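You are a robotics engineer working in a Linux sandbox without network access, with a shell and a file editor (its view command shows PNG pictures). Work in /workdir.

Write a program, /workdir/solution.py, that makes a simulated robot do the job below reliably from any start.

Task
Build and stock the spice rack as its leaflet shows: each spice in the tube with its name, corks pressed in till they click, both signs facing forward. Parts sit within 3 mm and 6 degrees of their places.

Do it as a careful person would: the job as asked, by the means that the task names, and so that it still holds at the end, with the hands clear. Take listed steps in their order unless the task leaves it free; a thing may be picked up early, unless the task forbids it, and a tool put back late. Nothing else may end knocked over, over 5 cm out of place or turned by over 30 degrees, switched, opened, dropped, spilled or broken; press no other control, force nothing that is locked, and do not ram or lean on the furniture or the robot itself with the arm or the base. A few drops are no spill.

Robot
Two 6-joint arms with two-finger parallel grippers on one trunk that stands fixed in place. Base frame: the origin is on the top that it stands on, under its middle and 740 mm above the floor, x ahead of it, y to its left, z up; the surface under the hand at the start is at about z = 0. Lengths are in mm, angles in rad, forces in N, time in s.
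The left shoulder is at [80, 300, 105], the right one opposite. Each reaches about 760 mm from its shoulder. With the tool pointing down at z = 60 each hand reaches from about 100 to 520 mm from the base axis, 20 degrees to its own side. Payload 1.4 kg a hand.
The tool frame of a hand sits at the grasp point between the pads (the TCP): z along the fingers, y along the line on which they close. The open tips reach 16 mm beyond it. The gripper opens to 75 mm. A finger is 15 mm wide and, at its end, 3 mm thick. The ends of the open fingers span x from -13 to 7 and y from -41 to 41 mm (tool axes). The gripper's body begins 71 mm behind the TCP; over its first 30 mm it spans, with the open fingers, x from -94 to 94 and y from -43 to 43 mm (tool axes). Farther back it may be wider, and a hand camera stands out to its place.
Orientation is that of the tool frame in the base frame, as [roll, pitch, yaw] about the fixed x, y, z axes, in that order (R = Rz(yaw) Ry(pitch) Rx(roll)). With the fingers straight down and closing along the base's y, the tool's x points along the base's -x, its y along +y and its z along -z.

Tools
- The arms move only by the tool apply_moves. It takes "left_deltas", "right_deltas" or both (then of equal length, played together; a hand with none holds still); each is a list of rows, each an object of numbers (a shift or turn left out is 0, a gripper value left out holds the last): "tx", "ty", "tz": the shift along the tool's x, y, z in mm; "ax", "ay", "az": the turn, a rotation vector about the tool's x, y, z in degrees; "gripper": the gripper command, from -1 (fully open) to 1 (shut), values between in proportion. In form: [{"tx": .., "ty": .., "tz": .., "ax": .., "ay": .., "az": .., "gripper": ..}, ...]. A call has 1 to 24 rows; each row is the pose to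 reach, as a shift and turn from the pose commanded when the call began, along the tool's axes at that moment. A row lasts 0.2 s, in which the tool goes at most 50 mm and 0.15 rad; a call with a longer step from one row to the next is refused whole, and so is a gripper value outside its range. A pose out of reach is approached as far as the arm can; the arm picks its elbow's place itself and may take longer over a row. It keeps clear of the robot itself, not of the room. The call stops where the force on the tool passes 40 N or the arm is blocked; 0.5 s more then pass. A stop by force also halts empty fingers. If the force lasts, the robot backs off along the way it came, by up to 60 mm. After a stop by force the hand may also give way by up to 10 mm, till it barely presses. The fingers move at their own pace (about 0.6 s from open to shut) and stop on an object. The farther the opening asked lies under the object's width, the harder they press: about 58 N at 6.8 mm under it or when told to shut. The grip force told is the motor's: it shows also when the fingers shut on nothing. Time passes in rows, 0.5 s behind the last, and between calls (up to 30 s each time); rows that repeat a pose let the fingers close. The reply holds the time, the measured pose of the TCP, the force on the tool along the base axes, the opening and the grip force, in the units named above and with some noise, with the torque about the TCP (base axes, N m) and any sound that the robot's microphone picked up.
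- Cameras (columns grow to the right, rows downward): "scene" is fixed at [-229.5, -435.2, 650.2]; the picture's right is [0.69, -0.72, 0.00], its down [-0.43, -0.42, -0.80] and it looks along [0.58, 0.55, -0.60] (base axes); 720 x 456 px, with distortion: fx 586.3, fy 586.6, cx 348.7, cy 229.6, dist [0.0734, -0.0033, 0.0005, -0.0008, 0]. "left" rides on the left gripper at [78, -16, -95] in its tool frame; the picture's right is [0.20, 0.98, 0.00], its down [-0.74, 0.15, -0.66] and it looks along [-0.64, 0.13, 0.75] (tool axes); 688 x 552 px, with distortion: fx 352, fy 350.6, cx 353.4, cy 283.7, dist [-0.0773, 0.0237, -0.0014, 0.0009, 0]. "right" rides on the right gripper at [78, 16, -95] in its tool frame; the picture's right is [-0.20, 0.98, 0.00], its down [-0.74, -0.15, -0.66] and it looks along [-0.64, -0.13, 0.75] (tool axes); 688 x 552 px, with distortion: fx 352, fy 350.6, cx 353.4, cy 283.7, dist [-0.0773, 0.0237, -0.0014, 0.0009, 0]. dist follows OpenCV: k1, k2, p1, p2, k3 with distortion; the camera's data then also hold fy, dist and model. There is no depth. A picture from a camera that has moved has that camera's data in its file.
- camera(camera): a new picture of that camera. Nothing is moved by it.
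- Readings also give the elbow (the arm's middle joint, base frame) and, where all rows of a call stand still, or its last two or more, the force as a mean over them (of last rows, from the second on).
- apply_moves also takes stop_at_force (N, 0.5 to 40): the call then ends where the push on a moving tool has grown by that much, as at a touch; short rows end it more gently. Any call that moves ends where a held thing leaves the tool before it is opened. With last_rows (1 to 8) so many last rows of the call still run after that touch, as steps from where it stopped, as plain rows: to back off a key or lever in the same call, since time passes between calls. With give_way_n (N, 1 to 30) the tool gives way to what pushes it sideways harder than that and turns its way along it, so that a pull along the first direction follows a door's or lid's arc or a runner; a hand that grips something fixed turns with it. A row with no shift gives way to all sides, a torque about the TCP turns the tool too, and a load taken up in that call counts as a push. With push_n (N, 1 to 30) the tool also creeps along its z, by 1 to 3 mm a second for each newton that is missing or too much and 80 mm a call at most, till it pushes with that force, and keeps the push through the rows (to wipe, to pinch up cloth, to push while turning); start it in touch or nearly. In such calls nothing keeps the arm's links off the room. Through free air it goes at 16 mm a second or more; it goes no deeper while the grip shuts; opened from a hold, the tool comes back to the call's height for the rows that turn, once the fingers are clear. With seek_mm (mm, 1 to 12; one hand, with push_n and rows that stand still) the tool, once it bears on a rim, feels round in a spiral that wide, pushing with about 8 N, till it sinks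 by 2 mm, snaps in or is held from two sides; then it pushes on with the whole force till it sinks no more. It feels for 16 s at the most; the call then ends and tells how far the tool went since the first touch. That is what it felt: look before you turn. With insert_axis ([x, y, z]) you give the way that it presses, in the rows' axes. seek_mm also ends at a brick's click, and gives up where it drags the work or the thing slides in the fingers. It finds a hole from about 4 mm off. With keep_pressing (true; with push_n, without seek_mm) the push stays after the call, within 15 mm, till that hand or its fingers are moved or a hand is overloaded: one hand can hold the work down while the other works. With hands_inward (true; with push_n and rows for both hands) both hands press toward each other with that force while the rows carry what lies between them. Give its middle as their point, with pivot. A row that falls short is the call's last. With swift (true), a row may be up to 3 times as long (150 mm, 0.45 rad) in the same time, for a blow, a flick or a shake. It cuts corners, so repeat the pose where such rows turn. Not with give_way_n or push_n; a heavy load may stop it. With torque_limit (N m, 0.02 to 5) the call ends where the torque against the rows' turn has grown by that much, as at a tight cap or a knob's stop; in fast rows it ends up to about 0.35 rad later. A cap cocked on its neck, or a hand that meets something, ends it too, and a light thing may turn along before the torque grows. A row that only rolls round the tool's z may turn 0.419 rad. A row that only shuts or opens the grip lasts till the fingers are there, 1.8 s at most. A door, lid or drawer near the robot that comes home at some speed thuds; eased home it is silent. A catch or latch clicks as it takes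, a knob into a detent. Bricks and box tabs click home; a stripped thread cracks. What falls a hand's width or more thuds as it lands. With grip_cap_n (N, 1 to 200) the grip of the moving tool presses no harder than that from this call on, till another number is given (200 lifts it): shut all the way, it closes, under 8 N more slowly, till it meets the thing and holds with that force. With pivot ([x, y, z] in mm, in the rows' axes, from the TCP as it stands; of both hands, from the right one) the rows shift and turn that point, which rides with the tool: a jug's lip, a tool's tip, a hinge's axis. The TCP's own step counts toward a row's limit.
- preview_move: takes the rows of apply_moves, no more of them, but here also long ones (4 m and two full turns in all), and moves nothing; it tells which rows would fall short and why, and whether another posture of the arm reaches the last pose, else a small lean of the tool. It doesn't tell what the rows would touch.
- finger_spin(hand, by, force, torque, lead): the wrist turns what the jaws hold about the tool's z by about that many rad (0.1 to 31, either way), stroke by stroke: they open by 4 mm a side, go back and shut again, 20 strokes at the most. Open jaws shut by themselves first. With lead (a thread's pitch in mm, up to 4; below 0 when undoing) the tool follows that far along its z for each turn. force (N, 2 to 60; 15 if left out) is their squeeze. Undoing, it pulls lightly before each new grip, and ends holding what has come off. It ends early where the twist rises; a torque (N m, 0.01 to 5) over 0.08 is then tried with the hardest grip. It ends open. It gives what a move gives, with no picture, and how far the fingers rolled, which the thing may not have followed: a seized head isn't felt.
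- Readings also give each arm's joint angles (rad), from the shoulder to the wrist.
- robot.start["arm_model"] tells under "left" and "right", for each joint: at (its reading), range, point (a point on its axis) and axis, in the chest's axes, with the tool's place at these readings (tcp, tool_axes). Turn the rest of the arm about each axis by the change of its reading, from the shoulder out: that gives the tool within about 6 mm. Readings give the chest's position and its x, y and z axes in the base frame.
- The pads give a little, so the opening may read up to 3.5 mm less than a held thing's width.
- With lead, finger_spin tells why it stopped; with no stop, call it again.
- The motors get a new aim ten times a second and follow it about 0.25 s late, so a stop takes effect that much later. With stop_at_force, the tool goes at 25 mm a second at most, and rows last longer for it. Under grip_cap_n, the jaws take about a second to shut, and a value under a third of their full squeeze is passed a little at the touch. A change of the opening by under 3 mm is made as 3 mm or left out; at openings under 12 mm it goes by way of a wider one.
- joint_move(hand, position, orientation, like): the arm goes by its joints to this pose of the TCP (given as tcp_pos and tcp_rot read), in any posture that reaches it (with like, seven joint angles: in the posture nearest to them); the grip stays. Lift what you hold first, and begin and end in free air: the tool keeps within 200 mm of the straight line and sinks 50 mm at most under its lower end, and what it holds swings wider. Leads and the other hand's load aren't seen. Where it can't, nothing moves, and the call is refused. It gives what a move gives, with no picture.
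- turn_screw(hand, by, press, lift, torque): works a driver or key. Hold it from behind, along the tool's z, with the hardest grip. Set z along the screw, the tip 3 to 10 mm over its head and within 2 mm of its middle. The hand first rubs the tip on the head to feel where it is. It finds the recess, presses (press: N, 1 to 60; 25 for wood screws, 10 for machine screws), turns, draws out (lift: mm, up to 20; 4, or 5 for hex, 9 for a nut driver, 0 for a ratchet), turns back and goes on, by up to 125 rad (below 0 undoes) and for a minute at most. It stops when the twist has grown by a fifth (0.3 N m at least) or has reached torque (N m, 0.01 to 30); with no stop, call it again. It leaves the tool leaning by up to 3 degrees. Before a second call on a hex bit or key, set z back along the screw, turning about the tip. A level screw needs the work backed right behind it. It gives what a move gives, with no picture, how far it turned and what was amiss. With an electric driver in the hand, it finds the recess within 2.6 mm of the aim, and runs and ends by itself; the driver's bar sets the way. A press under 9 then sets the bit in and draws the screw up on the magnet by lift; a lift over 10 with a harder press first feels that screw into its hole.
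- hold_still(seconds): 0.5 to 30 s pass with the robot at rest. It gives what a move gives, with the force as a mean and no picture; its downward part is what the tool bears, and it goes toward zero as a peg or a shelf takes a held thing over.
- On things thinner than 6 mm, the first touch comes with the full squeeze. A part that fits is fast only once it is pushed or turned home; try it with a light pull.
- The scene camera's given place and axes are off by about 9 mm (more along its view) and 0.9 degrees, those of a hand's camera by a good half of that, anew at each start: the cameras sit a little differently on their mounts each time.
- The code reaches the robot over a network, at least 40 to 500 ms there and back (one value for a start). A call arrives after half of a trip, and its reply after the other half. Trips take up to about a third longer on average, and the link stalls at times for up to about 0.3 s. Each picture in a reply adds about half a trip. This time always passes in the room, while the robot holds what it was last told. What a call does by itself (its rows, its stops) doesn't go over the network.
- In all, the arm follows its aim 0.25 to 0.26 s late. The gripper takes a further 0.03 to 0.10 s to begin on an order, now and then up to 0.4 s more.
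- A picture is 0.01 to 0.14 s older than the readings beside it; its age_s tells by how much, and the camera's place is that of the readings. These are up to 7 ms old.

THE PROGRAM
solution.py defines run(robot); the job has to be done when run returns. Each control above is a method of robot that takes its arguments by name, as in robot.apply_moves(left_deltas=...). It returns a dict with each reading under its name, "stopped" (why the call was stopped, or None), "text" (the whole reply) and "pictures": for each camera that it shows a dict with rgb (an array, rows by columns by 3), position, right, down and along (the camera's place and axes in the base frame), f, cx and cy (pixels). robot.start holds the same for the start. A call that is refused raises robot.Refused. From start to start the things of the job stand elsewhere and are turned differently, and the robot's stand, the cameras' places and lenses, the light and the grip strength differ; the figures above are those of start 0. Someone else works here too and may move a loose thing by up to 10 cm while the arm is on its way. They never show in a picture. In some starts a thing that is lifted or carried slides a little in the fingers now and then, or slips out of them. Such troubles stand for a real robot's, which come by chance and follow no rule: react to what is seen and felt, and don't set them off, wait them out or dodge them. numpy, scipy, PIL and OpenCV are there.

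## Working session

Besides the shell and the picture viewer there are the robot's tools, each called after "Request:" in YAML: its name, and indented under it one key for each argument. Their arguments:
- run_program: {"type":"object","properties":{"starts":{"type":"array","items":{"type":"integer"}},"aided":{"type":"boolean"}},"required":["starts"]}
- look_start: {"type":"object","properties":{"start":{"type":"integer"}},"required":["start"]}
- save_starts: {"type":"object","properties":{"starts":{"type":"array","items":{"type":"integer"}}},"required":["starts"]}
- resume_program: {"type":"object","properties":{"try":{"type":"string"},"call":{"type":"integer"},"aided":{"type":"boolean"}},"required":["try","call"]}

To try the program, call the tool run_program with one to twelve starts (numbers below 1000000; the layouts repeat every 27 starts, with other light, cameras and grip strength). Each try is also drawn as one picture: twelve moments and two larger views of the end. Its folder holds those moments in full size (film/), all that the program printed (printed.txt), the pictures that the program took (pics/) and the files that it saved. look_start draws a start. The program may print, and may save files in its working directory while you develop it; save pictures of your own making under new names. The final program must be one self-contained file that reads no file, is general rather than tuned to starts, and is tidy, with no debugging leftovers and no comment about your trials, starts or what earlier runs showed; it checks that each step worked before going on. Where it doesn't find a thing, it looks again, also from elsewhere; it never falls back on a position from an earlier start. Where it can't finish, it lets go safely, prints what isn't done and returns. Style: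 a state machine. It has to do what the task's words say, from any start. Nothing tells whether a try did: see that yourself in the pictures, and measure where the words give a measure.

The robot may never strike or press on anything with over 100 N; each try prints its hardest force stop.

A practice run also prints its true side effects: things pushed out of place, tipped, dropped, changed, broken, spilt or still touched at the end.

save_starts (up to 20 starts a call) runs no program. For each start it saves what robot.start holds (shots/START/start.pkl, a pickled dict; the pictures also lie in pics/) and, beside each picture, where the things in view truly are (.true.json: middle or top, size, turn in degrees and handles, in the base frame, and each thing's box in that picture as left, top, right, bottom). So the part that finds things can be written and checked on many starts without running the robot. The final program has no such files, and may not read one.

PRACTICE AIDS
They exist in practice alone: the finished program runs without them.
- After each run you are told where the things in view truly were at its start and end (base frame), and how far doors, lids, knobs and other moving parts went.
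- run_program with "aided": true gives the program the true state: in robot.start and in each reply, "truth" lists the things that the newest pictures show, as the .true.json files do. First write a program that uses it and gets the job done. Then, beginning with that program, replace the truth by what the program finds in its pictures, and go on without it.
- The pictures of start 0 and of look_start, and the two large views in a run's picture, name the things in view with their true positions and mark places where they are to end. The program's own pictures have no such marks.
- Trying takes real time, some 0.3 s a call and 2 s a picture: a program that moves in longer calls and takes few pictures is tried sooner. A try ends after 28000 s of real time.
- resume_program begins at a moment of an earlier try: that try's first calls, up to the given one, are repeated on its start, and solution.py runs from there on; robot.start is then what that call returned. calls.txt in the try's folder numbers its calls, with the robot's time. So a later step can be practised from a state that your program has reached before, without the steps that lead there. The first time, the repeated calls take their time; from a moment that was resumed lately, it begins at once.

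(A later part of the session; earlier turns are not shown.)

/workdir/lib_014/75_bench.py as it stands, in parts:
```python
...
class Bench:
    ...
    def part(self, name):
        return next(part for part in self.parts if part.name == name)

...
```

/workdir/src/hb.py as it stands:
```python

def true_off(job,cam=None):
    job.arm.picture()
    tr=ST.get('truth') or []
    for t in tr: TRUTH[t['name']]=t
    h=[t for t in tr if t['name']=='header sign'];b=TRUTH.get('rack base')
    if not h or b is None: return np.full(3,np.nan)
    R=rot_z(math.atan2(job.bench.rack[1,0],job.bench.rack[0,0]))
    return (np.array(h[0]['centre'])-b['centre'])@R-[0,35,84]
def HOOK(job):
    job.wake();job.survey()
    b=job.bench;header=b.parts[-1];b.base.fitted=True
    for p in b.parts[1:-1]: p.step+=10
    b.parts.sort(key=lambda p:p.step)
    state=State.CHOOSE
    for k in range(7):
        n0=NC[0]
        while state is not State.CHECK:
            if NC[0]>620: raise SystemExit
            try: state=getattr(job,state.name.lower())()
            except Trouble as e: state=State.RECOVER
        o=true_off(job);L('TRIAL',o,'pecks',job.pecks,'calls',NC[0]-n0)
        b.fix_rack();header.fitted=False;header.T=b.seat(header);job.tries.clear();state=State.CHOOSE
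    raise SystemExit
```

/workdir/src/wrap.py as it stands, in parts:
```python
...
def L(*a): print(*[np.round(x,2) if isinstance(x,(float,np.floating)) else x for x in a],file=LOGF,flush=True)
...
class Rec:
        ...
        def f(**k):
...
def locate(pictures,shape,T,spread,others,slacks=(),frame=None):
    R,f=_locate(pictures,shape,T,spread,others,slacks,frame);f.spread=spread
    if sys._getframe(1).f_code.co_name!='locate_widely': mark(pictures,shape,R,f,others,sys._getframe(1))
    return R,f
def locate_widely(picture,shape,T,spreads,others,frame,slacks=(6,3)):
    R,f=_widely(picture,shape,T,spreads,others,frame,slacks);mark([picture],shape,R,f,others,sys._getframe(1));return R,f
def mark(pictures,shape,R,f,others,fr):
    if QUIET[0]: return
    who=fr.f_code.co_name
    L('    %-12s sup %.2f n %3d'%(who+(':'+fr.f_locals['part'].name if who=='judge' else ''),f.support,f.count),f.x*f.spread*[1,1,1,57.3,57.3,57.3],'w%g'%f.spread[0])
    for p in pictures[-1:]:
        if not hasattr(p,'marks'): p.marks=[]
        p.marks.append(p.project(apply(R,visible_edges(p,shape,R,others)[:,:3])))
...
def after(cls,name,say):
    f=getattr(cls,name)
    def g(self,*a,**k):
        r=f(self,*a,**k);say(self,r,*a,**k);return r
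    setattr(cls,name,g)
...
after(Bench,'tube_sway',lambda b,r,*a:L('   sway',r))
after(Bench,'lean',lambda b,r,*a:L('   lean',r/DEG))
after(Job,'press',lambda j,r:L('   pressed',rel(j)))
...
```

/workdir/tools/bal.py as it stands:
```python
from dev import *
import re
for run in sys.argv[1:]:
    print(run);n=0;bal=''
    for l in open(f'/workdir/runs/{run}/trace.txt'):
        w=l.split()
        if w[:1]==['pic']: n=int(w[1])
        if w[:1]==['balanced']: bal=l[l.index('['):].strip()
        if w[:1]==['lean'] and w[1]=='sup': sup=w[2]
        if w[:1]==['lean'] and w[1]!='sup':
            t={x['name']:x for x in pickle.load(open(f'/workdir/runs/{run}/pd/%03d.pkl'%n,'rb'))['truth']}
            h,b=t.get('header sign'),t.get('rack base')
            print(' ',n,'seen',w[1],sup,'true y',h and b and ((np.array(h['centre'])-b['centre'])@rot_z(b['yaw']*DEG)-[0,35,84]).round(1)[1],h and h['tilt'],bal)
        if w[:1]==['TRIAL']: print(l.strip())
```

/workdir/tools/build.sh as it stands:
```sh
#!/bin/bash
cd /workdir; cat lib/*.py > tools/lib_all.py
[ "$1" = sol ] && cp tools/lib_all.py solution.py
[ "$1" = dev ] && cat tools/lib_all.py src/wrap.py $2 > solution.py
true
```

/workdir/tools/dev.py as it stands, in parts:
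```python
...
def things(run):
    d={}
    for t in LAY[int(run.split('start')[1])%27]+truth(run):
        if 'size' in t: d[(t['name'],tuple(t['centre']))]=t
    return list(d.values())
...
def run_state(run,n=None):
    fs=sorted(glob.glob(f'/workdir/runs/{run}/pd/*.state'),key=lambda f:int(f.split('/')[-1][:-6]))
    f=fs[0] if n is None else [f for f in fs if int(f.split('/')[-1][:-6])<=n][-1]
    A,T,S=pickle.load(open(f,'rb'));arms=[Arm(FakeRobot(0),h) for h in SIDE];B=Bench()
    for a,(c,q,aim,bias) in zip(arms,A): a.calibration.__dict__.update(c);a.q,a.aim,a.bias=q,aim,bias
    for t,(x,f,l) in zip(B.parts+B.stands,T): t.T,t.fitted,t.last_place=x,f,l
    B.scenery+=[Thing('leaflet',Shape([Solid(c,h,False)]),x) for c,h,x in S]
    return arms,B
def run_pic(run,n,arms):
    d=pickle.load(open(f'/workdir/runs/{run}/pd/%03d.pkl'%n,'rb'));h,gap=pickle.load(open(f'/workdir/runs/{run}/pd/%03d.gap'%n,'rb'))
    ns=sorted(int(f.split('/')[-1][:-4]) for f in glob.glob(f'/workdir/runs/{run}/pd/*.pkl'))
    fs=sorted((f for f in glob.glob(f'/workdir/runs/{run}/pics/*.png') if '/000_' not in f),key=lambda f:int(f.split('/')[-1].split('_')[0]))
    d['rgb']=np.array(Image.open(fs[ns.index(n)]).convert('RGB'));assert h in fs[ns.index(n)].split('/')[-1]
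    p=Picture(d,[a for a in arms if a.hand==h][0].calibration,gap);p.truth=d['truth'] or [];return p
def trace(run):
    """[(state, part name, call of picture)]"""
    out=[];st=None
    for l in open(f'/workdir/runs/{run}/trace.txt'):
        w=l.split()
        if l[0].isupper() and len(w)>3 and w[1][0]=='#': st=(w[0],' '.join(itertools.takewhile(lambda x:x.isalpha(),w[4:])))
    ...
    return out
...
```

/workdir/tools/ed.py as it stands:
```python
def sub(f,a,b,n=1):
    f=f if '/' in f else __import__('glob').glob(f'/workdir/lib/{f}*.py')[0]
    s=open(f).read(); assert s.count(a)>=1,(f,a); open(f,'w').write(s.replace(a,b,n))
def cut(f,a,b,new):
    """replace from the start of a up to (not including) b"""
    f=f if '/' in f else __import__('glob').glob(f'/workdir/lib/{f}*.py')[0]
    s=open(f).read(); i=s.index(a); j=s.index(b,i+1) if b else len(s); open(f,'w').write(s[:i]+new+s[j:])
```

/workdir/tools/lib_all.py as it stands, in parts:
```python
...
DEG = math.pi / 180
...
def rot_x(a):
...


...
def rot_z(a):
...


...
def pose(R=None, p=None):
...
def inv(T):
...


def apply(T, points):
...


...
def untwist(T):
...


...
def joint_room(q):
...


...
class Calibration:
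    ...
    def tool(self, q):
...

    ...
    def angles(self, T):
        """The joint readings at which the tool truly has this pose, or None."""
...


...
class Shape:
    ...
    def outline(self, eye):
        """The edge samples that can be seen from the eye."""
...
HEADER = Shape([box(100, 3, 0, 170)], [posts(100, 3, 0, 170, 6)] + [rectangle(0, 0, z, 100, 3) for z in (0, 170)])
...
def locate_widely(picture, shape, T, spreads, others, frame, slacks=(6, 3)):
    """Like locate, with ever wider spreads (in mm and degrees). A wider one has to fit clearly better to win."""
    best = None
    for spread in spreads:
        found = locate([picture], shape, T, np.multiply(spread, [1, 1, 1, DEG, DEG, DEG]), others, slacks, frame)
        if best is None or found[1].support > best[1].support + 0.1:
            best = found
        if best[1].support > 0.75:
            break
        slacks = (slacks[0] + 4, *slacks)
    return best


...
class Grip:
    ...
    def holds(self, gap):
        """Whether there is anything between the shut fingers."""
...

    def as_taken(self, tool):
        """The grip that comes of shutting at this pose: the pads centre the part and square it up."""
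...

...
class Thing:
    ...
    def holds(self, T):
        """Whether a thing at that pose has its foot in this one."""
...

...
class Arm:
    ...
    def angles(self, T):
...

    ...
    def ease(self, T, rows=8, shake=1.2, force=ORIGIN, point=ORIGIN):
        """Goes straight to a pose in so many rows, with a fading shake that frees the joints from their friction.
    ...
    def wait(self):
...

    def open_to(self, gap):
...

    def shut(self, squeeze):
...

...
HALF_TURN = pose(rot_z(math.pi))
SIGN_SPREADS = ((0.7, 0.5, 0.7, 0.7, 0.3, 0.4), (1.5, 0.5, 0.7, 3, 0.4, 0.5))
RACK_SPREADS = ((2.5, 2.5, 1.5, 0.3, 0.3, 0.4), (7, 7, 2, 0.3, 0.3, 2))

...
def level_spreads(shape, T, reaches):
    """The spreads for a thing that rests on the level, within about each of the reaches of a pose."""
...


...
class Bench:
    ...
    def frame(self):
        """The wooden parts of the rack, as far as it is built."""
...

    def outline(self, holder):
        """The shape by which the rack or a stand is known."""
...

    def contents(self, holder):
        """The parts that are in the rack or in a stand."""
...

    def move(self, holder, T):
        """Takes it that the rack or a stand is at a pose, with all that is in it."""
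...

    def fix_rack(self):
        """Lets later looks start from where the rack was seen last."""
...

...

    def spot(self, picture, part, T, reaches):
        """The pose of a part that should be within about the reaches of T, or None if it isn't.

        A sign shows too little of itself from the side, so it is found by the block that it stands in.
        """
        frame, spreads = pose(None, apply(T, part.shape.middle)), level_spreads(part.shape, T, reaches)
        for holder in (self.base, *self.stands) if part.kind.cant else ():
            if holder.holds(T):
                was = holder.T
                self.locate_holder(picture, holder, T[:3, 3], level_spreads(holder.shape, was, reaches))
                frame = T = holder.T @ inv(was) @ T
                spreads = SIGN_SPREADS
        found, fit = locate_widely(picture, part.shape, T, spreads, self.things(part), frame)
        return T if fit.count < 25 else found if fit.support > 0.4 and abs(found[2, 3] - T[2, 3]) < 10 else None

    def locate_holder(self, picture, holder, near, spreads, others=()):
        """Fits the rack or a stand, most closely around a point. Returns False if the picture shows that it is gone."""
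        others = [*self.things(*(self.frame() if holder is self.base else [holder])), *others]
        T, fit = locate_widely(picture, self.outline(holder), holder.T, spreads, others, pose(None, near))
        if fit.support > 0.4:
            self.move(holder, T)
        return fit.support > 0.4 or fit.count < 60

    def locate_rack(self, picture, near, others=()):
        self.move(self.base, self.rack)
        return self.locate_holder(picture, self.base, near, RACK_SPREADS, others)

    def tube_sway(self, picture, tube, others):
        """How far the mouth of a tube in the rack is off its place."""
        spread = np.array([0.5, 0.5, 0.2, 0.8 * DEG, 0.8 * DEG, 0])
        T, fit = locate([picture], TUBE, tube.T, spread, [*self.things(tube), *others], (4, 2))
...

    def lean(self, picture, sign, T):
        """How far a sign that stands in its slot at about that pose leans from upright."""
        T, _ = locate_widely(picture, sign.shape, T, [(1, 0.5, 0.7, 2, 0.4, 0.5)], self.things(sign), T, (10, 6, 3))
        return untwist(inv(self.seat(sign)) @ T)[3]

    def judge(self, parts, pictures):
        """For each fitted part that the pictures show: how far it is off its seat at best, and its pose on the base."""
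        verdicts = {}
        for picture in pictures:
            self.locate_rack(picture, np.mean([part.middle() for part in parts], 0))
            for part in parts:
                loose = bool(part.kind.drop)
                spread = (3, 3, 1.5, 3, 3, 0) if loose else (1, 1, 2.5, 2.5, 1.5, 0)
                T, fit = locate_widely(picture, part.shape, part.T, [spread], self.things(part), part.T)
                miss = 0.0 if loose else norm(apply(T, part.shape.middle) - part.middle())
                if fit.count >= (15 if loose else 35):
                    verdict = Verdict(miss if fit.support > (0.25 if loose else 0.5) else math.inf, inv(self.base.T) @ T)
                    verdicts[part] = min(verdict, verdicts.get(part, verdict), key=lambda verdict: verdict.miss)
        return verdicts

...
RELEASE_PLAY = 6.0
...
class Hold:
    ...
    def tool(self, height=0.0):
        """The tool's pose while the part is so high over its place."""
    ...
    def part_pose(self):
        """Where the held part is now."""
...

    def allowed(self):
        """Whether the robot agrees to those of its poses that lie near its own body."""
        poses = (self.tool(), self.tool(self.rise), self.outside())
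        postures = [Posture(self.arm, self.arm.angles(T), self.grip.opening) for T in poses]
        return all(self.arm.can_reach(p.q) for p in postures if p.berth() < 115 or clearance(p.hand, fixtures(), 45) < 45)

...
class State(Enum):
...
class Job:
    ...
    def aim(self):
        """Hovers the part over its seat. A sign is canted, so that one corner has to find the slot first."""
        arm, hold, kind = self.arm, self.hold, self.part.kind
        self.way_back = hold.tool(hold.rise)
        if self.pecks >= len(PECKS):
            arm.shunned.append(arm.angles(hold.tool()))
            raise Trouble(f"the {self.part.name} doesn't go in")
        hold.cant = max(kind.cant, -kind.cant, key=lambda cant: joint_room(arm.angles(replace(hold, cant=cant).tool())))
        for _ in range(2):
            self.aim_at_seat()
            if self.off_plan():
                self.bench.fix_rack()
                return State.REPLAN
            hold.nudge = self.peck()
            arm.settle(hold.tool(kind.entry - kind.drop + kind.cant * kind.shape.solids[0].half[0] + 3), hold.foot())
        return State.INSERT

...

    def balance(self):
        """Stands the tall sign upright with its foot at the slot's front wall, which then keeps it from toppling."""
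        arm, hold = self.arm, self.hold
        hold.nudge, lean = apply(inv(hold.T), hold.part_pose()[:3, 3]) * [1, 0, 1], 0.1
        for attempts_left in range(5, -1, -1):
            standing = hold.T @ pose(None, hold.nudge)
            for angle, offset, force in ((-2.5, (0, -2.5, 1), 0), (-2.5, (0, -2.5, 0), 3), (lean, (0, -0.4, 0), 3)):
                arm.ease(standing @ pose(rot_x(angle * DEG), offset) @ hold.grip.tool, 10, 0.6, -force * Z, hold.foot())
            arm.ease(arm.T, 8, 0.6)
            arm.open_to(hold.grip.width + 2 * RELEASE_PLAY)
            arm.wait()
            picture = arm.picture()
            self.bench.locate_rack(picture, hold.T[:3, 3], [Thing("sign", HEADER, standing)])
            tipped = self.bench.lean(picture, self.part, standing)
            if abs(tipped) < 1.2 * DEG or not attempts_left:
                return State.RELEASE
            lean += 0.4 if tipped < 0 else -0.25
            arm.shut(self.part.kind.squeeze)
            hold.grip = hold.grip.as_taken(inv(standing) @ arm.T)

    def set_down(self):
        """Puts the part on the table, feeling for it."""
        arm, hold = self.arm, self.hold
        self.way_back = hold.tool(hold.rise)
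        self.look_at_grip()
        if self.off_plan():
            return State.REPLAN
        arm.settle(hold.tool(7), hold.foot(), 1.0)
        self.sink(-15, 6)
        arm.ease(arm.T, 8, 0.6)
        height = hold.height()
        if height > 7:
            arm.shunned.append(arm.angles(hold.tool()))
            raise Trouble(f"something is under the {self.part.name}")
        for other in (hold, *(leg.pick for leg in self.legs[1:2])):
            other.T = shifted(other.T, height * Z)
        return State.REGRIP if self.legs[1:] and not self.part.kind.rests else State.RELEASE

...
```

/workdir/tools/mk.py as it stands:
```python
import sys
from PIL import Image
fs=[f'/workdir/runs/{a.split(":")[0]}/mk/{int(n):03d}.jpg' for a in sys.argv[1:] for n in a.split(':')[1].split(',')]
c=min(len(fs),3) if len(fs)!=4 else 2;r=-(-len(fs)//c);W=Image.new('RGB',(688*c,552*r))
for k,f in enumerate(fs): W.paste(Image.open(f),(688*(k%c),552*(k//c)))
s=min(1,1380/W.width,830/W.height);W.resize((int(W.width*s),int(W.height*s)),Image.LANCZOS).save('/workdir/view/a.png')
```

View /workdir/view/a.png

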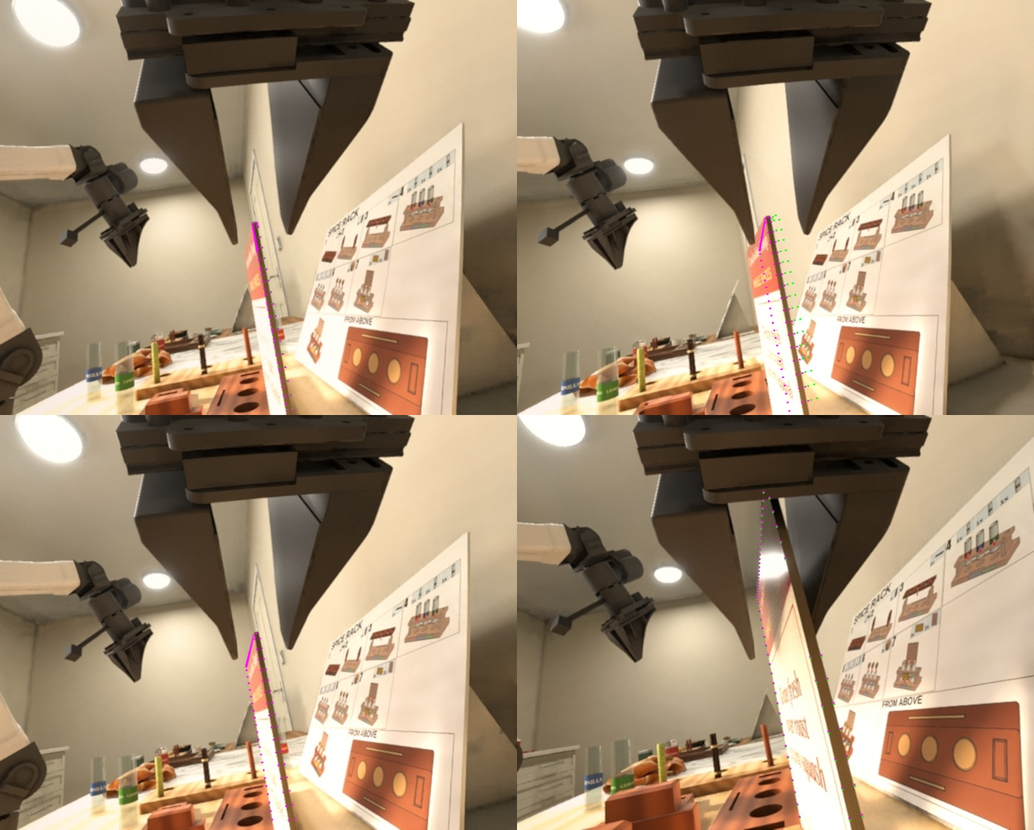

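```bash
cd /workdir && cat > /tmp/e5.py <<'EOF'
from ed import *
cut('75','    def spot(self','    def locate_rack','''    def spot(self, picture, part, T, reaches):
        """The pose of a part that should be within about the reaches of T, or None if it isn't.

        A sign shows too little of itself from the side, so it is found by the block that it stands in.
        """
        holder = next((holder for holder in (self.base, *self.stands) if part.kind.cant and holder.holds(T)), None)
        if holder:
            foot = apply(inv(holder.T), T[:3, 3])
            self.locate_holder(picture, holder, T[:3, 3], level_spreads(holder.shape, holder.T, reaches))
            T = holder.T @ pose(None, foot)
            found, fit = self.locate_sign(picture, part, T)
        else:
            found, fit = locate_widely(picture, part.shape, T, level_spreads(part.shape, T, reaches), self.things(part),
                                       pose(None, apply(T, part.shape.middle)))
        return T if fit.count < 25 else found if fit.support > 0.4 and abs(found[2, 3] - T[2, 3]) < 10 else None

    def locate_sign(self, picture, sign, T):
        """Fits a sign that stands in a slot at that pose, but for its lean."""
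        fits = (locate([picture], sign.shape, T @ pose(rot_x(lean)), SIGN_SPREAD, self.things(sign)) for lean in SIGN_LEANS)
        return max(fits, key=lambda found: found[1].support * min(found[1].count, 50))

    def locate_holder(self, picture, holder, near, spreads, others=()):
        """Fits the rack or a stand, most closely around a point. Returns False if the picture shows that it is gone."""
        own = self.frame() if holder is self.base else [holder, *(part for part in self.contents(holder) if not part.shape.round)]
        T, fit = locate_widely(picture, self.outline(holder), holder.T, spreads, [*self.things(*own), *others], pose(None, near))
        if fit.support > 0.4:
            self.move(holder, T)
        return fit.support > 0.4 or fit.count < 60

''')
cut('75','    def lean(self','    def judge','')
sub('75','''                T, fit = locate_widely(picture, part.shape, part.T, [spread], self.things(part), part.T)
''','''                T, fit = (self.locate_sign(picture, part, part.T) if part.kind.cant
                          else locate_widely(picture, part.shape, part.T, [spread], self.things(part), part.T))
''')
cut('75','SIGN_SPREADS =','RACK_SPREADS =','''SIGN_SPREAD = np.array([1, 0.4, 0.7, 0.5 * DEG, 0.4 * DEG, 0.4 * DEG])
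SIGN_LEANS = np.linspace(-4.5, 4.5, 11) * DEG
''')
sub('40',"if best is None or found[1].support > best[1].support + 0.1:","if best is None or found[1].support * min(found[1].count / (best[1].count + 1), 1) > best[1].support + 0.1:")
cut('90','    def balance(self):','    def set_down','''    def balance(self):
        """Leaves the tall sign resting on the front wall of its slot, which holds it only if it is all but upright.

        Its foot is pushed up to that wall and kept there by pressing down, till the fingers are open.
        """
        arm, hold = self.arm, self.hold
        hold.nudge, lean = apply(inv(hold.T), hold.part_pose()[:3, 3]) * [1, 0, 1], 0.4
        for attempts_left in range(7, -1, -1):
            standing = hold.T @ pose(None, hold.nudge)
            force = standing[:3, :3] @ [0, -0.5, -3]
            for angle, offset, share in ((-3, (0, -2, 1), 0), (-3, (0, -2, 0), 1), (lean, (0, -0.5, 0), 1)):
                arm.ease(standing @ pose(rot_x(angle * DEG), offset) @ hold.grip.tool, 10, 0.6, share * force, hold.foot())
            arm.open_to(hold.grip.width + 2 * RELEASE_PLAY)
            arm.wait()
            picture = arm.picture()
            self.bench.locate_rack(picture, hold.T[:3, 3], [Thing("sign", HEADER, standing)])
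            seat = self.bench.seat(self.part)
            tipped = untwist(inv(seat) @ self.bench.locate_sign(picture, self.part, seat)[0])[3]
            if abs(tipped) < 1.3 * DEG or not attempts_left:
                return State.RELEASE
            lean += 0.4 if tipped < 0 else -0.25
            arm.shut(self.part.kind.squeeze)
            hold.grip = hold.grip.as_taken(inv(standing) @ arm.T)

''')
sub('90','''        hold.cant = max(kind.cant, -kind.cant, key=lambda cant: joint_room(arm.angles(replace(hold, cant=cant).tool())))
''','''        hold.cant = hold.best_cant(kind.cant)
''')
sub('90',"kind.cant * kind.shape.solids[0].half[0] + 3","abs(hold.cant) * kind.shape.solids[0].half[0] + 3")
sub('80','''    def allowed(self):''','''    def best_cant(self, most):
        """The greatest cant up to so much, either way, that the arm has room for."""
        def merit(cant):
            ends = [self.arm.calibration.angles(replace(self, cant=cant).tool(height)) for height in (5, self.rise)]
            return -math.inf if any(q is None for q in ends) else abs(cant) + min(*map(elbow_room, ends), 3 * DEG)

        return max(most * np.array([1, -1, 0.6, -0.6, 0.3, -0.3]), key=merit)

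    def allowed(self):''')
s=open('/workdir/src/wrap.py').read()
s=s.replace("after(Bench,'lean',lambda b,r,*a:L('   lean',r/DEG))","after(Bench,'locate_sign',lambda b,r,p,s,T:(L('   lean',untwist(inv(T)@r[0])[3]/DEG),mark([p],s.shape,*r,b.things(s),sys._getframe(2))))")
s=s.replace("co_name!='locate_widely'","co_name not in('locate_widely','<genexpr>')")
open('/workdir/src/wrap.py','w').write(s)
EOF
tools/py /tmp/e5.py; cat > /tmp/t1.py <<'EOF'
from dev import *
for run in sys.argv[1:]:
    arms,B=run_state(run);B.base.fitted=True;B.fix_rack();H=B.parts[-1];H.T=None;n=0;o=[]
    for l in open(f'/workdir/runs/{run}/trace.txt'):
        w=l.split()
        if w[:1]==['pic']: n=int(w[1])
        if w[:1]==['lean'] and w[1]!='sup':
            p=run_pic(run,n,arms);t={x['name']:x for x in p.truth};h,b=t.get('header sign'),t.get('rack base')
            B.locate_rack(p,B.seat(H)[:3,3],[Thing('s',HEADER,B.seat(H))]);S=B.seat(H);T,f=B.locate_sign(p,H,S)
            o.append('%.1f/%.1f(%d,%d)%s'%(-apply(inv(S)@T,85*Z)[1],-((np.array(h['centre'])-b['centre'])@rot_z(b['yaw']*DEG))[1]+35,100*f.support,f.count,'' ))
    print(run,' '.join(o))
EOF
tools/par /tmp/t1.py 022_start28 022_start43 022_start29
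```

```text
022_start28 1.9/2.2(87,59) 2.8/3.2(87,49) -4.4/-3.8(89,61) 3.3/3.4(80,48) 2.9/3.4(86,48) -4.3/-3.6(88,60) 0.6/1.3(67,75) -2.5/-1.9(74,65) 0.4/1.1(64,82) 3.8/4.2(81,63) 4.3/5.2(82,64) 4.8/5.2(81,64) 5.7/6.4(79,63) 5.8/6.2(83,65) 5.8/6.4(84,64) 0.2/1.1(84,79) 0.5/1.1(70,78) 1.5/2.5(69,74)
022_start29 0.9/1.5(83,51) 3.1/4.2(81,57) 3.2/4.2(83,57) 2.7/4.2(86,56) 4.5/6.4(85,57) 1.6/3.2(74,67) 3.5/4.9(86,57) 0.8/2.0(75,63) 0.4/2.0(76,65) 0.5/2.0(79,56) 3.4/4.0(86,58) 4.2/4.2(85,57) 1.1/2.0(76,67) 1.5/2.0(84,53)
022_start43 0.8/1.9(76,57) 3.3/4.0(79,68) 2.0/3.0(80,58) 5.1/6.0(77,76) 5.0/6.0(76,71) 5.1/6.0(82,70) 4.3/4.9(79,71) 3.8/4.9(83,71) 3.8/3.9(57,68) -3.7/-4.1(72,78) 3.7/4.9(80,71) 3.9/3.9(59,67) 3.8/3.9(57,47) 0.4/0.9(88,50) 1.1/1.9(86,69) 1.0/1.9(86,72) 0.3/0.9(88,67) 4.3/4.9(81,71) -0.2/0.9(87,66)
```

```bash
cd /workdir && cat > /tmp/e6.py <<'EOF'
from ed import *
cut('90','''            tipped = untwist(inv(seat)''','''            arm.shut(self.part.kind.squeeze)
            hold.grip = hold.grip.as_taken(inv(standing)''','''            backward = apply(inv(seat) @ self.bench.locate_sign(picture, self.part, seat)[0], HEADER.middle)[1]
            if abs(backward) < 1.6 or not attempts_left:
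                return State.RELEASE
            lean += 0.4 if backward > 0 else -0.25
''')
s=open('/workdir/src/wrap.py').read()
s=s.replace("L('   lean',untwist(inv(T)@r[0])[3]/DEG)","L('   lean',sys._getframe(2).f_code.co_name[:3],round(-apply(inv(T)@r[0],85*Z)[1],1))")
open('/workdir/src/wrap.py','w').write(s)
EOF
tools/py /tmp/e6.py; tools/build.sh dev src/hb.py
```

```text
(no output)
```

Request:
run_program:
  starts: [28,31,38,43]
  aided: true

```text
start 28: the program ran to its end; ended at 1205 s after 407 calls; force stops 0; side effects: none; picture: runs/023_start28/film.png
truly, at the start (base frame, mm): rack base middle [396.0, 180.0, 11.0], turned -78.0 degrees; top rail middle [166.0, 106.0, 6.0], turned 170.0 degrees; rack upright middle [360.0, -10.0, 42.0], turned -78.0 degrees; rack upright middle [372.0, -65.0, 42.0], turned -78.0 degrees; red-labelled tube middle [137.0, 399.0, 53.0], turned -97.0 degrees; long cinnamon bark middle [427.0, 349.0, 45.0], turned -90.0 degrees; blue-labelled tube middle [381.0, 463.0, 53.0], turned 5.0 degrees; vanilla pod bundle middle [337.0, 349.0, 47.0], turned -90.0 degrees; green-labelled tube middle [293.0, 203.0, 53.0], turned 147.0 degrees; lemongrass stalk middle [247.0, 349.0, 47.0], turned -90.0 degrees; price sign middle [301.0, -52.0, 23.0], turned -78.0 degrees; cork stopper middle [180.0, -38.0, 13.0], turned -60.0 degrees; cork stopper middle [231.0, -95.0, 13.0], turned 14.0 degrees; cork stopper middle [148.0, -173.0, 13.0], turned 99.0 degrees; burr spindle middle [465.0, -250.0, 64.0], turned -90.0 degrees; iron bridge middle [410.0, -215.0, 27.0], turned -90.0 degrees
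truly, at the end (base frame, mm): rack base middle [387.0, 174.0, 11.0], turned -77.0 degrees; top rail middle [166.0, 106.0, 6.0], turned 170.0 degrees; rack upright middle [360.0, -10.0, 42.0], turned -78.0 degrees; rack upright middle [372.0, -65.0, 42.0], turned -78.0 degrees; red-labelled tube middle [137.0, 399.0, 53.0], turned -97.0 degrees; long cinnamon bark middle [427.0, 349.0, 45.0], turned -90.0 degrees; blue-labelled tube middle [381.0, 463.0, 53.0], turned 5.0 degrees; vanilla pod bundle middle [337.0, 349.0, 47.0], turned -90.0 degrees; green-labelled tube middle [293.0, 203.0, 53.0], turned 147.0 degrees; lemongrass stalk middle [247.0, 349.0, 47.0], turned -90.0 degrees; header sign middle [415.0, 181.0, 95.0], turned -77.0 degrees; price sign middle [301.0, -52.0, 23.0], turned -78.0 degrees; cork stopper middle [180.0, -38.0, 13.0], turned -60.0 degrees; cork stopper middle [231.0, -95.0, 13.0], turned 14.0 degrees; cork stopper middle [148.0, -173.0, 13.0], turned 99.0 degrees; rack leaflet middle [584.0, 187.0, 133.0], turned -90.0 degrees

start 31: the program ran to its end; ended at 2322 s after 628 calls; force stops 0; side effects: rack sign is still touched; picture: runs/023_start31/film.png
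truly, at the start (base frame, mm): rack base middle [417.0, 84.0, 11.0], turned -84.0 degrees; top rail middle [190.0, 159.0, 6.0], turned 0.0 degrees; rack upright middle [377.0, -107.0, 42.0], turned -90.0 degrees; rack upright middle [377.0, -163.0, 42.0], turned -90.0 degrees; red-labelled tube middle [164.0, 298.0, 53.0], turned 64.0 degrees; long cinnamon bark middle [428.0, 266.0, 45.0], turned -95.0 degrees; blue-labelled tube middle [433.0, 325.0, 58.0], turned -95.0 degrees; vanilla pod bundle middle [338.0, 273.0, 47.0], turned -95.0 degrees; green-labelled tube middle [239.0, 15.0, 53.0], turned 129.0 degrees; lemongrass stalk middle [248.0, 281.0, 47.0], turned -95.0 degrees; header sign middle [451.0, -135.0, 90.0], turned -90.0 degrees; price sign middle [310.0, -135.0, 23.0], turned -90.0 degrees; cork stopper middle [121.0, -72.0, 13.0], turned 176.0 degrees; cork stopper middle [139.0, 0.0, 13.0], turned 156.0 degrees; cork stopper middle [313.0, 28.0, 13.0], turned -71.0 degrees; iron bridge middle [410.0, -315.0, 27.0], turned -90.0 degrees
truly, at the end (base frame, mm): rack base middle [418.0, 90.0, 11.0], turned -83.0 degrees; top rail middle [190.0, 159.0, 6.0], turned 0.0 degrees; rack upright middle [377.0, -107.0, 42.0], turned -90.0 degrees; rack upright middle [377.0, -163.0, 42.0], turned -90.0 degrees; red-labelled tube middle [164.0, 298.0, 53.0], turned 64.0 degrees; long cinnamon bark middle [428.0, 266.0, 45.0], turned -95.0 degrees; blue-labelled tube middle [433.0, 325.0, 58.0], turned -95.0 degrees; vanilla pod bundle middle [338.0, 273.0, 47.0], turned -95.0 degrees; green-labelled tube middle [239.0, 15.0, 53.0], turned 129.0 degrees; lemongrass stalk middle [248.0, 281.0, 47.0], turned -95.0 degrees; header sign middle [444.0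, 100.0, 106.0], turned -81.0 degrees; price sign middle [310.0, -135.0, 23.0], turned -90.0 degrees; cork stopper middle [121.0, -72.0, 13.0], turned 176.0 degrees; cork stopper middle [139.0, 0.0, 13.0], turned 156.0 degrees; cork stopper middle [313.0, 28.0, 13.0], turned -71.0 degrees; rack leaflet middle [623.0, 86.0, 133.0], turned -88.0 degrees

start 38: the program crashed; ended at 328 s after 138 calls; force stops 0; side effects: none; picture: runs/023_start38/film.png
truly, at the start (base frame, mm): rack base middle [415.0, 267.0, 11.0], turned -94.0 degrees; top rail middle [287.0, 293.0, 6.0], turned -88.0 degrees; rack upright middle [361.0, 93.0, 42.0], turned -89.0 degrees; rack upright middle [362.0, 37.0, 42.0], turned -89.0 degrees; red-labelled tube middle [503.0, 556.0, 53.0], turned -6.0 degrees; long cinnamon bark middle [427.0, 449.0, 45.0], turned -90.0 degrees; blue-labelled tube middle [109.0, 491.0, 53.0], turned -167.0 degrees; vanilla pod bundle middle [337.0, 449.0, 47.0], turned -90.0 degrees; green-labelled tube middle [221.0, 364.0, 53.0], turned 92.0 degrees; lemongrass stalk middle [247.0, 449.0, 47.0], turned -90.0 degrees; header sign middle [435.0, 67.0, 90.0], turned -89.0 degrees; price sign middle [294.0, 64.0, 23.0], turned -89.0 degrees; cork stopper middle [222.0, 28.0, 13.0], turned -83.0 degrees; cork stopper middle [110.0, -22.0, 13.0], turned -31.0 degrees; cork stopper middle [206.0, 209.0, 13.0], turned 18.0 degrees; walnut mill box middle [402.0, -310.0, 67.0], turned -90.0 degrees
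truly, at the end (base frame, mm): rack base middle [415.0, 267.0, 11.0], turned -94.0 degrees; top rail middle [287.0, 293.0, 6.0], turned -88.0 degrees; rack upright middle [361.0, 93.0, 42.0], turned -89.0 degrees; rack upright middle [362.0, 37.0, 42.0], turned -89.0 degrees; red-labelled tube middle [503.0, 556.0, 53.0], turned -6.0 degrees; long cinnamon bark middle [427.0, 449.0, 45.0], turned -90.0 degrees; blue-labelled tube middle [109.0, 491.0, 53.0], turned -167.0 degrees; vanilla pod bundle middle [337.0, 449.0, 47.0], turned -90.0 degrees; green-labelled tube middle [221.0, 364.0, 53.0], turned 92.0 degrees; lemongrass stalk middle [247.0, 449.0, 47.0], turned -90.0 degrees; header sign middle [435.0, 67.0, 90.0], turned -89.0 degrees; price sign middle [294.0, 64.0, 23.0], turned -89.0 degrees; cork stopper middle [222.0, 28.0, 13.0], turned -83.0 degrees; cork stopper middle [110.0, -22.0, 13.0], turned -31.0 degrees; cork stopper middle [206.0, 209.0, 13.0], turned 18.0 degrees; filling stand middle [337.0, 480.0, 9.0], turned -90.0 degrees
right upright: not found
right upright: found
Not done: header sign, left upright, right upright, top rail, red tube, blue tube, green tube, cinnamon, vanilla, lemongrass, cork of the red tube, cork of the blue tube, cork of the green tube, price sign
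Traceback (most recent call last):
  File "solution.py", line 2748, in run
    try: HOOK(job)
         ~~~~^^^^^
  File "solution.py", line 2773, in HOOK
    try: state=getattr(job,state.name.lower())()
               ~~~~~~~^^^^^^^^^^^^^^^^^^^^^^^^
AttributeError: 'Job' object has no attribute 'done'

start 43: the program ran to its end; ended at 1061 s after 369 calls; force stops 0; side effects: none; picture: runs/023_start43/film.png
truly, at the start (base frame, mm): rack base middle [358.0, 416.0, 11.0], turned -93.0 degrees; top rail middle [130.0, 438.0, 6.0], turned 170.0 degrees; rack upright middle [327.0, 243.0, 42.0], turned -90.0 degrees; rack upright middle [327.0, 187.0, 42.0], turned -90.0 degrees; long cinnamon bark middle [377.0, 599.0, 45.0], turned -90.0 degrees; blue-labelled tube middle [120.0, 609.0, 53.0], turned 42.0 degrees; vanilla pod bundle middle [287.0, 599.0, 47.0], turned -90.0 degrees; green-labelled tube middle [125.0, 673.0, 53.0], turned -178.0 degrees; lemongrass stalk middle [197.0, 599.0, 47.0], turned -90.0 degrees; header sign middle [401.0, 215.0, 90.0], turned -90.0 degrees; price sign middle [260.0, 215.0, 23.0], turned -90.0 degrees; cork stopper middle [174.0, 213.0, 13.0], turned 47.0 degrees; cork stopper middle [116.0, 100.0, 13.0], turned 14.0 degrees; cork stopper middle [132.0, 349.0, 13.0], turned 50.0 degrees; ring burr middle [397.0, -295.0, 10.0], turned -55.0 degrees; steel crank middle [317.0, -331.0, 9.0], turned -90.0 degrees
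truly, at the end (base frame, mm): rack base middle [358.0, 414.0, 11.0], turned -94.0 degrees; top rail middle [130.0, 438.0, 6.0], turned 170.0 degrees; rack upright middle [327.0, 243.0, 42.0], turned -90.0 degrees; rack upright middle [327.0, 187.0, 42.0], turned -90.0 degrees; red-labelled tube middle [214.0, 709.0, 53.0], turned -53.0 degrees; long cinnamon bark middle [377.0, 599.0, 45.0], turned -90.0 degrees; blue-labelled tube middle [120.0, 609.0, 53.0], turned 42.0 degrees; vanilla pod bundle middle [287.0, 599.0, 47.0], turned -90.0 degrees; green-labelled tube middle [125.0, 673.0, 53.0], turned -178.0 degrees; lemongrass stalk middle [197.0, 599.0, 47.0], turned -90.0 degrees; header sign middle [391.0, 411.0, 95.0], turned -94.0 degrees; price sign middle [260.0, 215.0, 23.0], turned -90.0 degrees; cork stopper middle [174.0, 213.0, 13.0], turned 47.0 degrees; cork stopper middle [116.0, 100.0, 13.0], turned 14.0 degrees; cork stopper middle [132.0, 349.0, 13.0], turned 50.0 degrees; card stand middle [332.0, 215.0, 20.0], turned -90.0 degrees
header sign: not found
header sign: not found
header sign: found
```

```bash
cd /workdir && for s in 28 31 38 43; do echo == $s; grep -E "TRIAL|TROUBLE|   lean bal" runs/023_start$s/trace.txt | awk '/lean/{printf "%s ",$3;next}{print}' | cut -c1-150; done
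```

```text
== 28
0.6 TRIAL [-0.1 -6.4  0. ] pecks 0 calls 38
  TROUBLE the header sign has been moved
0.6 TRIAL [-0.7 -4.2  0. ] pecks 0 calls 43
0.9 TRIAL [ 0.2 -4.4  0. ] pecks 0 calls 35
0.9 TRIAL [ 0.4 -3.4  0. ] pecks 0 calls 36
2.0 -4.8 1.1 TRIAL [-0.2 -1.3  0. ] pecks 0 calls 54
5.7 -4.1 -3.0 3.3 3.2 2.5 2.0 2.0 TRIAL [ 1.1 -1.5  0. ] pecks 0 calls 94
1.5 TRIAL [-0.6 -6.1  0. ] pecks 0 calls 35
== 31
0.6 TRIAL [-1.1 -4.8  0. ] pecks 0 calls 38
0.4 TRIAL [-0.2 -5.8  0. ] pecks 0 calls 36
  TROUBLE the header sign has been moved
  TROUBLE the left arm didn't get through: it fell short
  TROUBLE the header sign doesn't go in
  TROUBLE something is in the left arm's way
  TROUBLE something is in the left arm's way
  TROUBLE something is in the left arm's way
  TROUBLE something is in the left arm's way
== 38
  TROUBLE the header sign has been moved
  TROUBLE the header sign has been moved
  TROUBLE the header sign has been moved
  TROUBLE the header sign has been moved
  TROUBLE the right upright has been moved
  TROUBLE the right upright isn't where it was
  TROUBLE the header sign has been moved
  TROUBLE the header sign has been moved
  TROUBLE the header sign has been moved
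== 43
  TROUBLE the header sign isn't where it was
0.2 TRIAL [ 1.1 -0.9  0. ] pecks 0 calls 78
1.4 TRIAL [ 0.1 -1.9  0. ] pecks 0 calls 38
0.9 TRIAL [ 0.1 -1.9  0. ] pecks 0 calls 38
1.5 TRIAL [ 1.  -1.9  0. ] pecks 0 calls 37
0.6 TRIAL [ 1.3 -5.9  0. ] pecks 0 calls 34
1.3 TRIAL [-0.  -1.9  0. ] pecks 0 calls 36
1.1 TRIAL [ 0.9 -1.9  0. ] pecks 0 calls 36
```

```bash
cd /workdir && sed -n '/^REACH/,$p' runs/023_start38/trace.txt | cut -c1-130 | head -32; echo; tools/py tools/bal.py 023_start28 2>/dev/null | cut -c1-110 | head -12;  grep -A3 "lean bal" runs/023_start28/trace.txt | head -12; echo; sed -n '/^TRIAL/,$p' runs/023_start31/trace.txt | sed -n '/TROUBLE/,$p' | cut -c1-130 | head -60
```

```text
REACH #72 t133 r158 header sign [437.   67.4   5.4]
   pic 77
    locate_holder sup 0.81 n  83 [ 6.6 -0.3  0.2  0.   0.7 -7.9] w5
   lean spo 0.3
    spot         sup 0.79 n  82 [ 0.  -0.3  0.1  0.1 -0.  -0. ] w1
  TROUBLE the header sign has been moved
RECOVER #77 t175 r175 header sign
   plan header sign r70(1.5,2.6) cpu50
REACH #77 t175 r176 header sign [443.3  67.    5.7]
   pic 80
    locate_holder sup 0.79 n  83 [ 5.3 -1.2  0.2  0.   0.1 -6.6] w5
   lean spo 0.1
    spot         sup 0.79 n  83 [ 0.  -0.1  0.1  0.  -0.  -0. ] w1
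  TROUBLE the header sign has been moved
RECOVER #80 t178 r178 header sign
   plan header sign r70(1.4,5.5) cpu50
REACH #80 t178 r178 header sign [448.5  65.8   6. ]
   pic 83
    locate_holder sup 0.78 n  83 [ 5.4 -1.3 -0.2 -0.   0.  -6.4] w5
   lean spo 0.1
    spot         sup 0.77 n  84 [-0. -0.  0.  0. -0. -0.] w1
  TROUBLE the header sign has been moved
RECOVER #83 t181 r181 header sign
   plan header sign r70(1.3,6.4) cpu51
REACH #83 t181 r181 header sign [453.9  64.5   5.8]
   pic 86
    locate_holder sup 0.77 n  83 [ 4.9 -2.3 -0.1 -0.  -0.  -6.6] w5
   lean spo 0.0
    spot         sup 0.77 n  84 [ 0. -0.  0.  0. -0. -0.] w1
  TROUBLE the header sign has been moved
RECOVER #86 t185 r184 header sign
   plan header sign NONE cpu53

023_start28
   lean bal 0.6
    balance      sup 0.86 n  70 [-0.1 -0.1  0.3  0.3  0.1 -0.3] w1
RELEASE #107 t293 r271 header sign
   pic 110
--
   lean bal 0.6
    balance      sup 0.81 n  86 [ 0.  -0.1  0.5  0.4  0.1 -0.3] w1
RELEASE #150 t433 r364 header sign
   pic 153
--
   lean bal 0.9
    balance      sup 0.75 n  75 [ 0.2  0.   0.1 -0.3  0.1 -0.2] w1

  TROUBLE the header sign has been moved
RECOVER #149 t394 r342 header sign
   plan header sign l40(0.6,0.7) cpu52
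REACH #149 t394 r343 header sign [453.6  87.2   8.9]
   pic 152
    locate_holder sup 0.84 n  95 [-0.9 -1.6  0.2  0.   0.  -0.1] w2.5
   lean spo 5.5
    spot         sup 0.80 n 109 [-0.2  0.2 -0.1  0.2 -0.  -0.3] w1
GRASP #152 t397 r345 header sign
   pic 156
    locate_holder sup 0.87 n  97 [ 0.2  0.1  0.  -0.1  0.  -0.1] w1.5
   lean spo 5.7
    spot         sup 0.85 n  78 [-0.5  0.2  0.8  0.4  0.1 -0.2] w1
   gap 2.0
   pic 161
    look_at_grip sup 0.94 n  50 [-0.1  0.1  0.   0.1  0.   0.2] w2.5
CARRY #161 t417 r355 header sign
AIM #162 t419 r356 header sign 0
   pic 163
    look_at_grip sup 0.94 n  50 [-0.1 -0.   0.1  0.1  0.1  0.1] w2.5
    locate_holder sup 0.87 n  80 [ 1.3  1.1 -0.8 -0.   0.   0. ] w2.5
   pic 166
    look_at_grip sup 0.96 n  50 [ 0.3 -0.   0.1  0.   0.1 -0. ] w2.5
    locate_holder sup 0.88 n  89 [-0.1 -0.2 -0.4 -0.   0.   0. ] w2.5
   sink 11.0 True [0.  5.4 9.5 6.  0.5 0. ] [-5.  0.]
   sink 6.0 True [ 0.9 -0.2  5.3  0.5 -0.2 -0.1] [2.4 0. ]
   sink -2 True [ 0.5 -1.8  0.1  0.1 -0.2 -0.1] [2.4 0. ]
   pic 176
    look_at_grip sup 0.95 n  39 [-0.2 -0.   0.  -0.   0.   0.1] w2.5
    locate_holder sup 0.88 n  96 [ 0.2 -0.5 -0.3 -0.  -0.  -0. ] w2.5
   pressed [ 0.3 -1.   0.2  0.5 -0.4 -0.1]
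BALANCE #176 t479 r399 header sign
   short apply_moves 180 w 1 (row 1: the arm can't take that pose from this posture; short by 0.0 mm and 0.052 rad)
  TROUBLE the left arm didn't get through: it fell short
RECOVER #180 t497 r410 header sign
   gap 2.0
   follow lag [-0.1 -3.   6.9 -4.9 -0.2  0.6]
REPLAN #184 t502 r413 header sign
   plan header sign l40(0.0,0.5)|l50(0.5,0.6) cpu55
CARRY #184 t502 r415 header sign
SET_DOWN #186 t513 r422 header sign
   pic 187
    look_at_grip sup 0.74 n  50 [-0.3  0.1  0.1 -0.  -0.  -0.2] w2.5
   sink -15 False [ 2.6  0.7  4.6  0.2 -0.6 -0.3] [0. 0.]
REGRIP #192 t541 r439 header sign
   gap 2.0
   pic 200
    look_at_grip sup 0.74 n  41 [-0.6 -0.1  0.2  0.  -0.   0. ] w2.5
CARRY #200 t559 r450 header sign
AIM #202 t569 r456 header sign 0
   pic 203
    look_at_grip sup 0.88 n  41 [-0.2 -0.   0.1  0.1  0.   0.1] w2.5
    locate_holder sup 0.85 n  49 [ 0.  -0.4 -0.2  0.  -0.   0. ] w2.5
   pic 206
    look_at_grip sup 0.94 n  41 [-0.3  0.   0.1  0.   0.   0.1] w2.5
    locate_holder sup 0.86 n  61 [ 0.2 -0.  -0.2 -0.  -0.   0. ] w2.5
   sink 11.0 True [-0.1  4.9 12.6  5.9  0.5  0.1] [-5.  0.]
   sink 6.0 True [ 0.7 -0.8  6.5  0.3 -0.   0.1] [2.4 0. ]
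   sink -2 False [ 0.3 -2.4  5.5 -0.3 -0.6  0.2] [2.4 0. ]
AIM #211 t604 r475 header sign 1
```

```bash
cd /workdir && sed -n '176,184p' runs/023_start31/calls.txt | cut -c1-420; grep -E "balanced" runs/023_start28/trace.txt | head -5;  sed -n '/^AIM #211/,$p' runs/023_start31/trace.txt | grep -v -E "^    [a-z_]+ +sup|   pic" | cut -c1-130 | head -12; grep -n "JOINT_LOW\|JOINT_HIGH" lib/10_geometry.py | head -4
```

```text
176 479.7 s camera
177 485.3 s apply_moves
178 490.8 s apply_moves
179 496.2 s apply_moves
180 497.6 s apply_moves
181 498.7 s apply_moves
182 499.7 s apply_moves
183 501.5 s apply_moves
184 502.4 s joint_move
   balanced [-9.5  1.9 -3.6  0.4  1.1 -0.2]
   balanced [-11.2   2.9  -5.3   0.7   1.5   0.2]
   balanced [-9.   3.8 -5.3  1.1  1.4  0.1]
   balanced [-7.3  4.  -2.3  1.   1.   0.2]
   balanced [-13.5   4.   -8.3   1.    2.2   0.3]
AIM #211 t604 r475 header sign 1
   sink 11.0 True [-0.5  3.4 13.   5.8  0.2 -0. ] [-5.  -0.9]
   sink 6.0 True [ 0.9 -1.8  6.7  0.2 -0.4  0.2] [ 2.4 -0.9]
   sink -2 False [ 0.5 -2.5  5.7 -0.4 -0.7  0.3] [ 2.4 -0.9]
AIM #223 t656 r503 header sign 2
   sink 11.0 True [ 0.1  4.5 13.2  5.8  0.4  0.1] [-5.   0.9]
   sink 6.0 True [ 1.1 -1.6  7.2  0.4 -0.   0.2] [2.4 0.9]
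   sink -2 False [ 0.8 -2.9  6.  -0.4 -0.6  0.2] [2.4 0.9]
AIM #236 t713 r531 header sign 3
   sink 11.0 True [-0.5  4.3 13.5  5.8  0.3 -0. ] [-5.  -1.8]
   sink 6.0 True [ 1.  -2.5  8.1  0.  -0.3  0.1] [ 2.4 -1.8]
   sink -2 False [ 0.4 -3.7  6.1 -0.4 -0.8 -0. ] [ 2.4 -1.8]
122:JOINT_LOW = np.array([-2.58, -1.535, 0.035, -1.535, -1.535, -2.059])
123:JOINT_HIGH = np.array([2.58, 2.059, 3.054, 1.535, 1.535, 2.059])
166:    return float(min((q - JOINT_LOW).min(), (JOINT_HIGH - q).min()))
```

```bash
cd /workdir && sed -n '/^REACH/,$p' runs/023_start43/trace.txt | cut -c1-130 | head -24; python tools/mk.py 023_start43:$(ls runs/023_start43/mk | head -4 | sed 's/.jpg//;s/^0*//' | paste -sd,)
```

```text
REACH #72 t136 r171 header sign [401.5 216.1   6.6]
   pic 75
    locate_holder sup 0.66 n 113 [ 1.7 -1.  -1.1  0.   0.1 -0.3] w2.5
   lean spo -1.0
    spot         sup 0.39 n  55 [ 0.  -0.   0.   0.2  0.   0. ] w1
  TROUBLE the header sign isn't where it was
RECOVER #75 t170 r182 header sign
SEARCH #75 t170 r182 header sign
   sightings header sign 
SEARCH #89 t200 r207 header sign
   sightings header sign 
SEARCH #102 t234 r230 header sign
   sightings header sign 51@401,216,5(-21,-52)
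   plan header sign l0(2.6,2.1) cpu65
REACH #115 t265 r254 header sign [401.1 216.6   5.7]
   pic 119
    locate_holder sup 0.63 n 113 [ 0.  -0.4 -3.7  0.   0.5 -0.2] w2.5
   lean spo 0.4
    spot         sup 0.57 n  55 [ 0.  -0.1  0.1  0.2  0.  -0. ] w1
GRASP #119 t276 r259 header sign
   pic 123
    locate_holder sup 0.74 n 191 [-1.2 -0.3  2.1 -0.4  0.6  0.1] w1.5
   lean spo 0.6
    spot         sup 0.78 n  78 [ 0.7 -0.5 -0.1  0.  -0.1  0.1] w1
```

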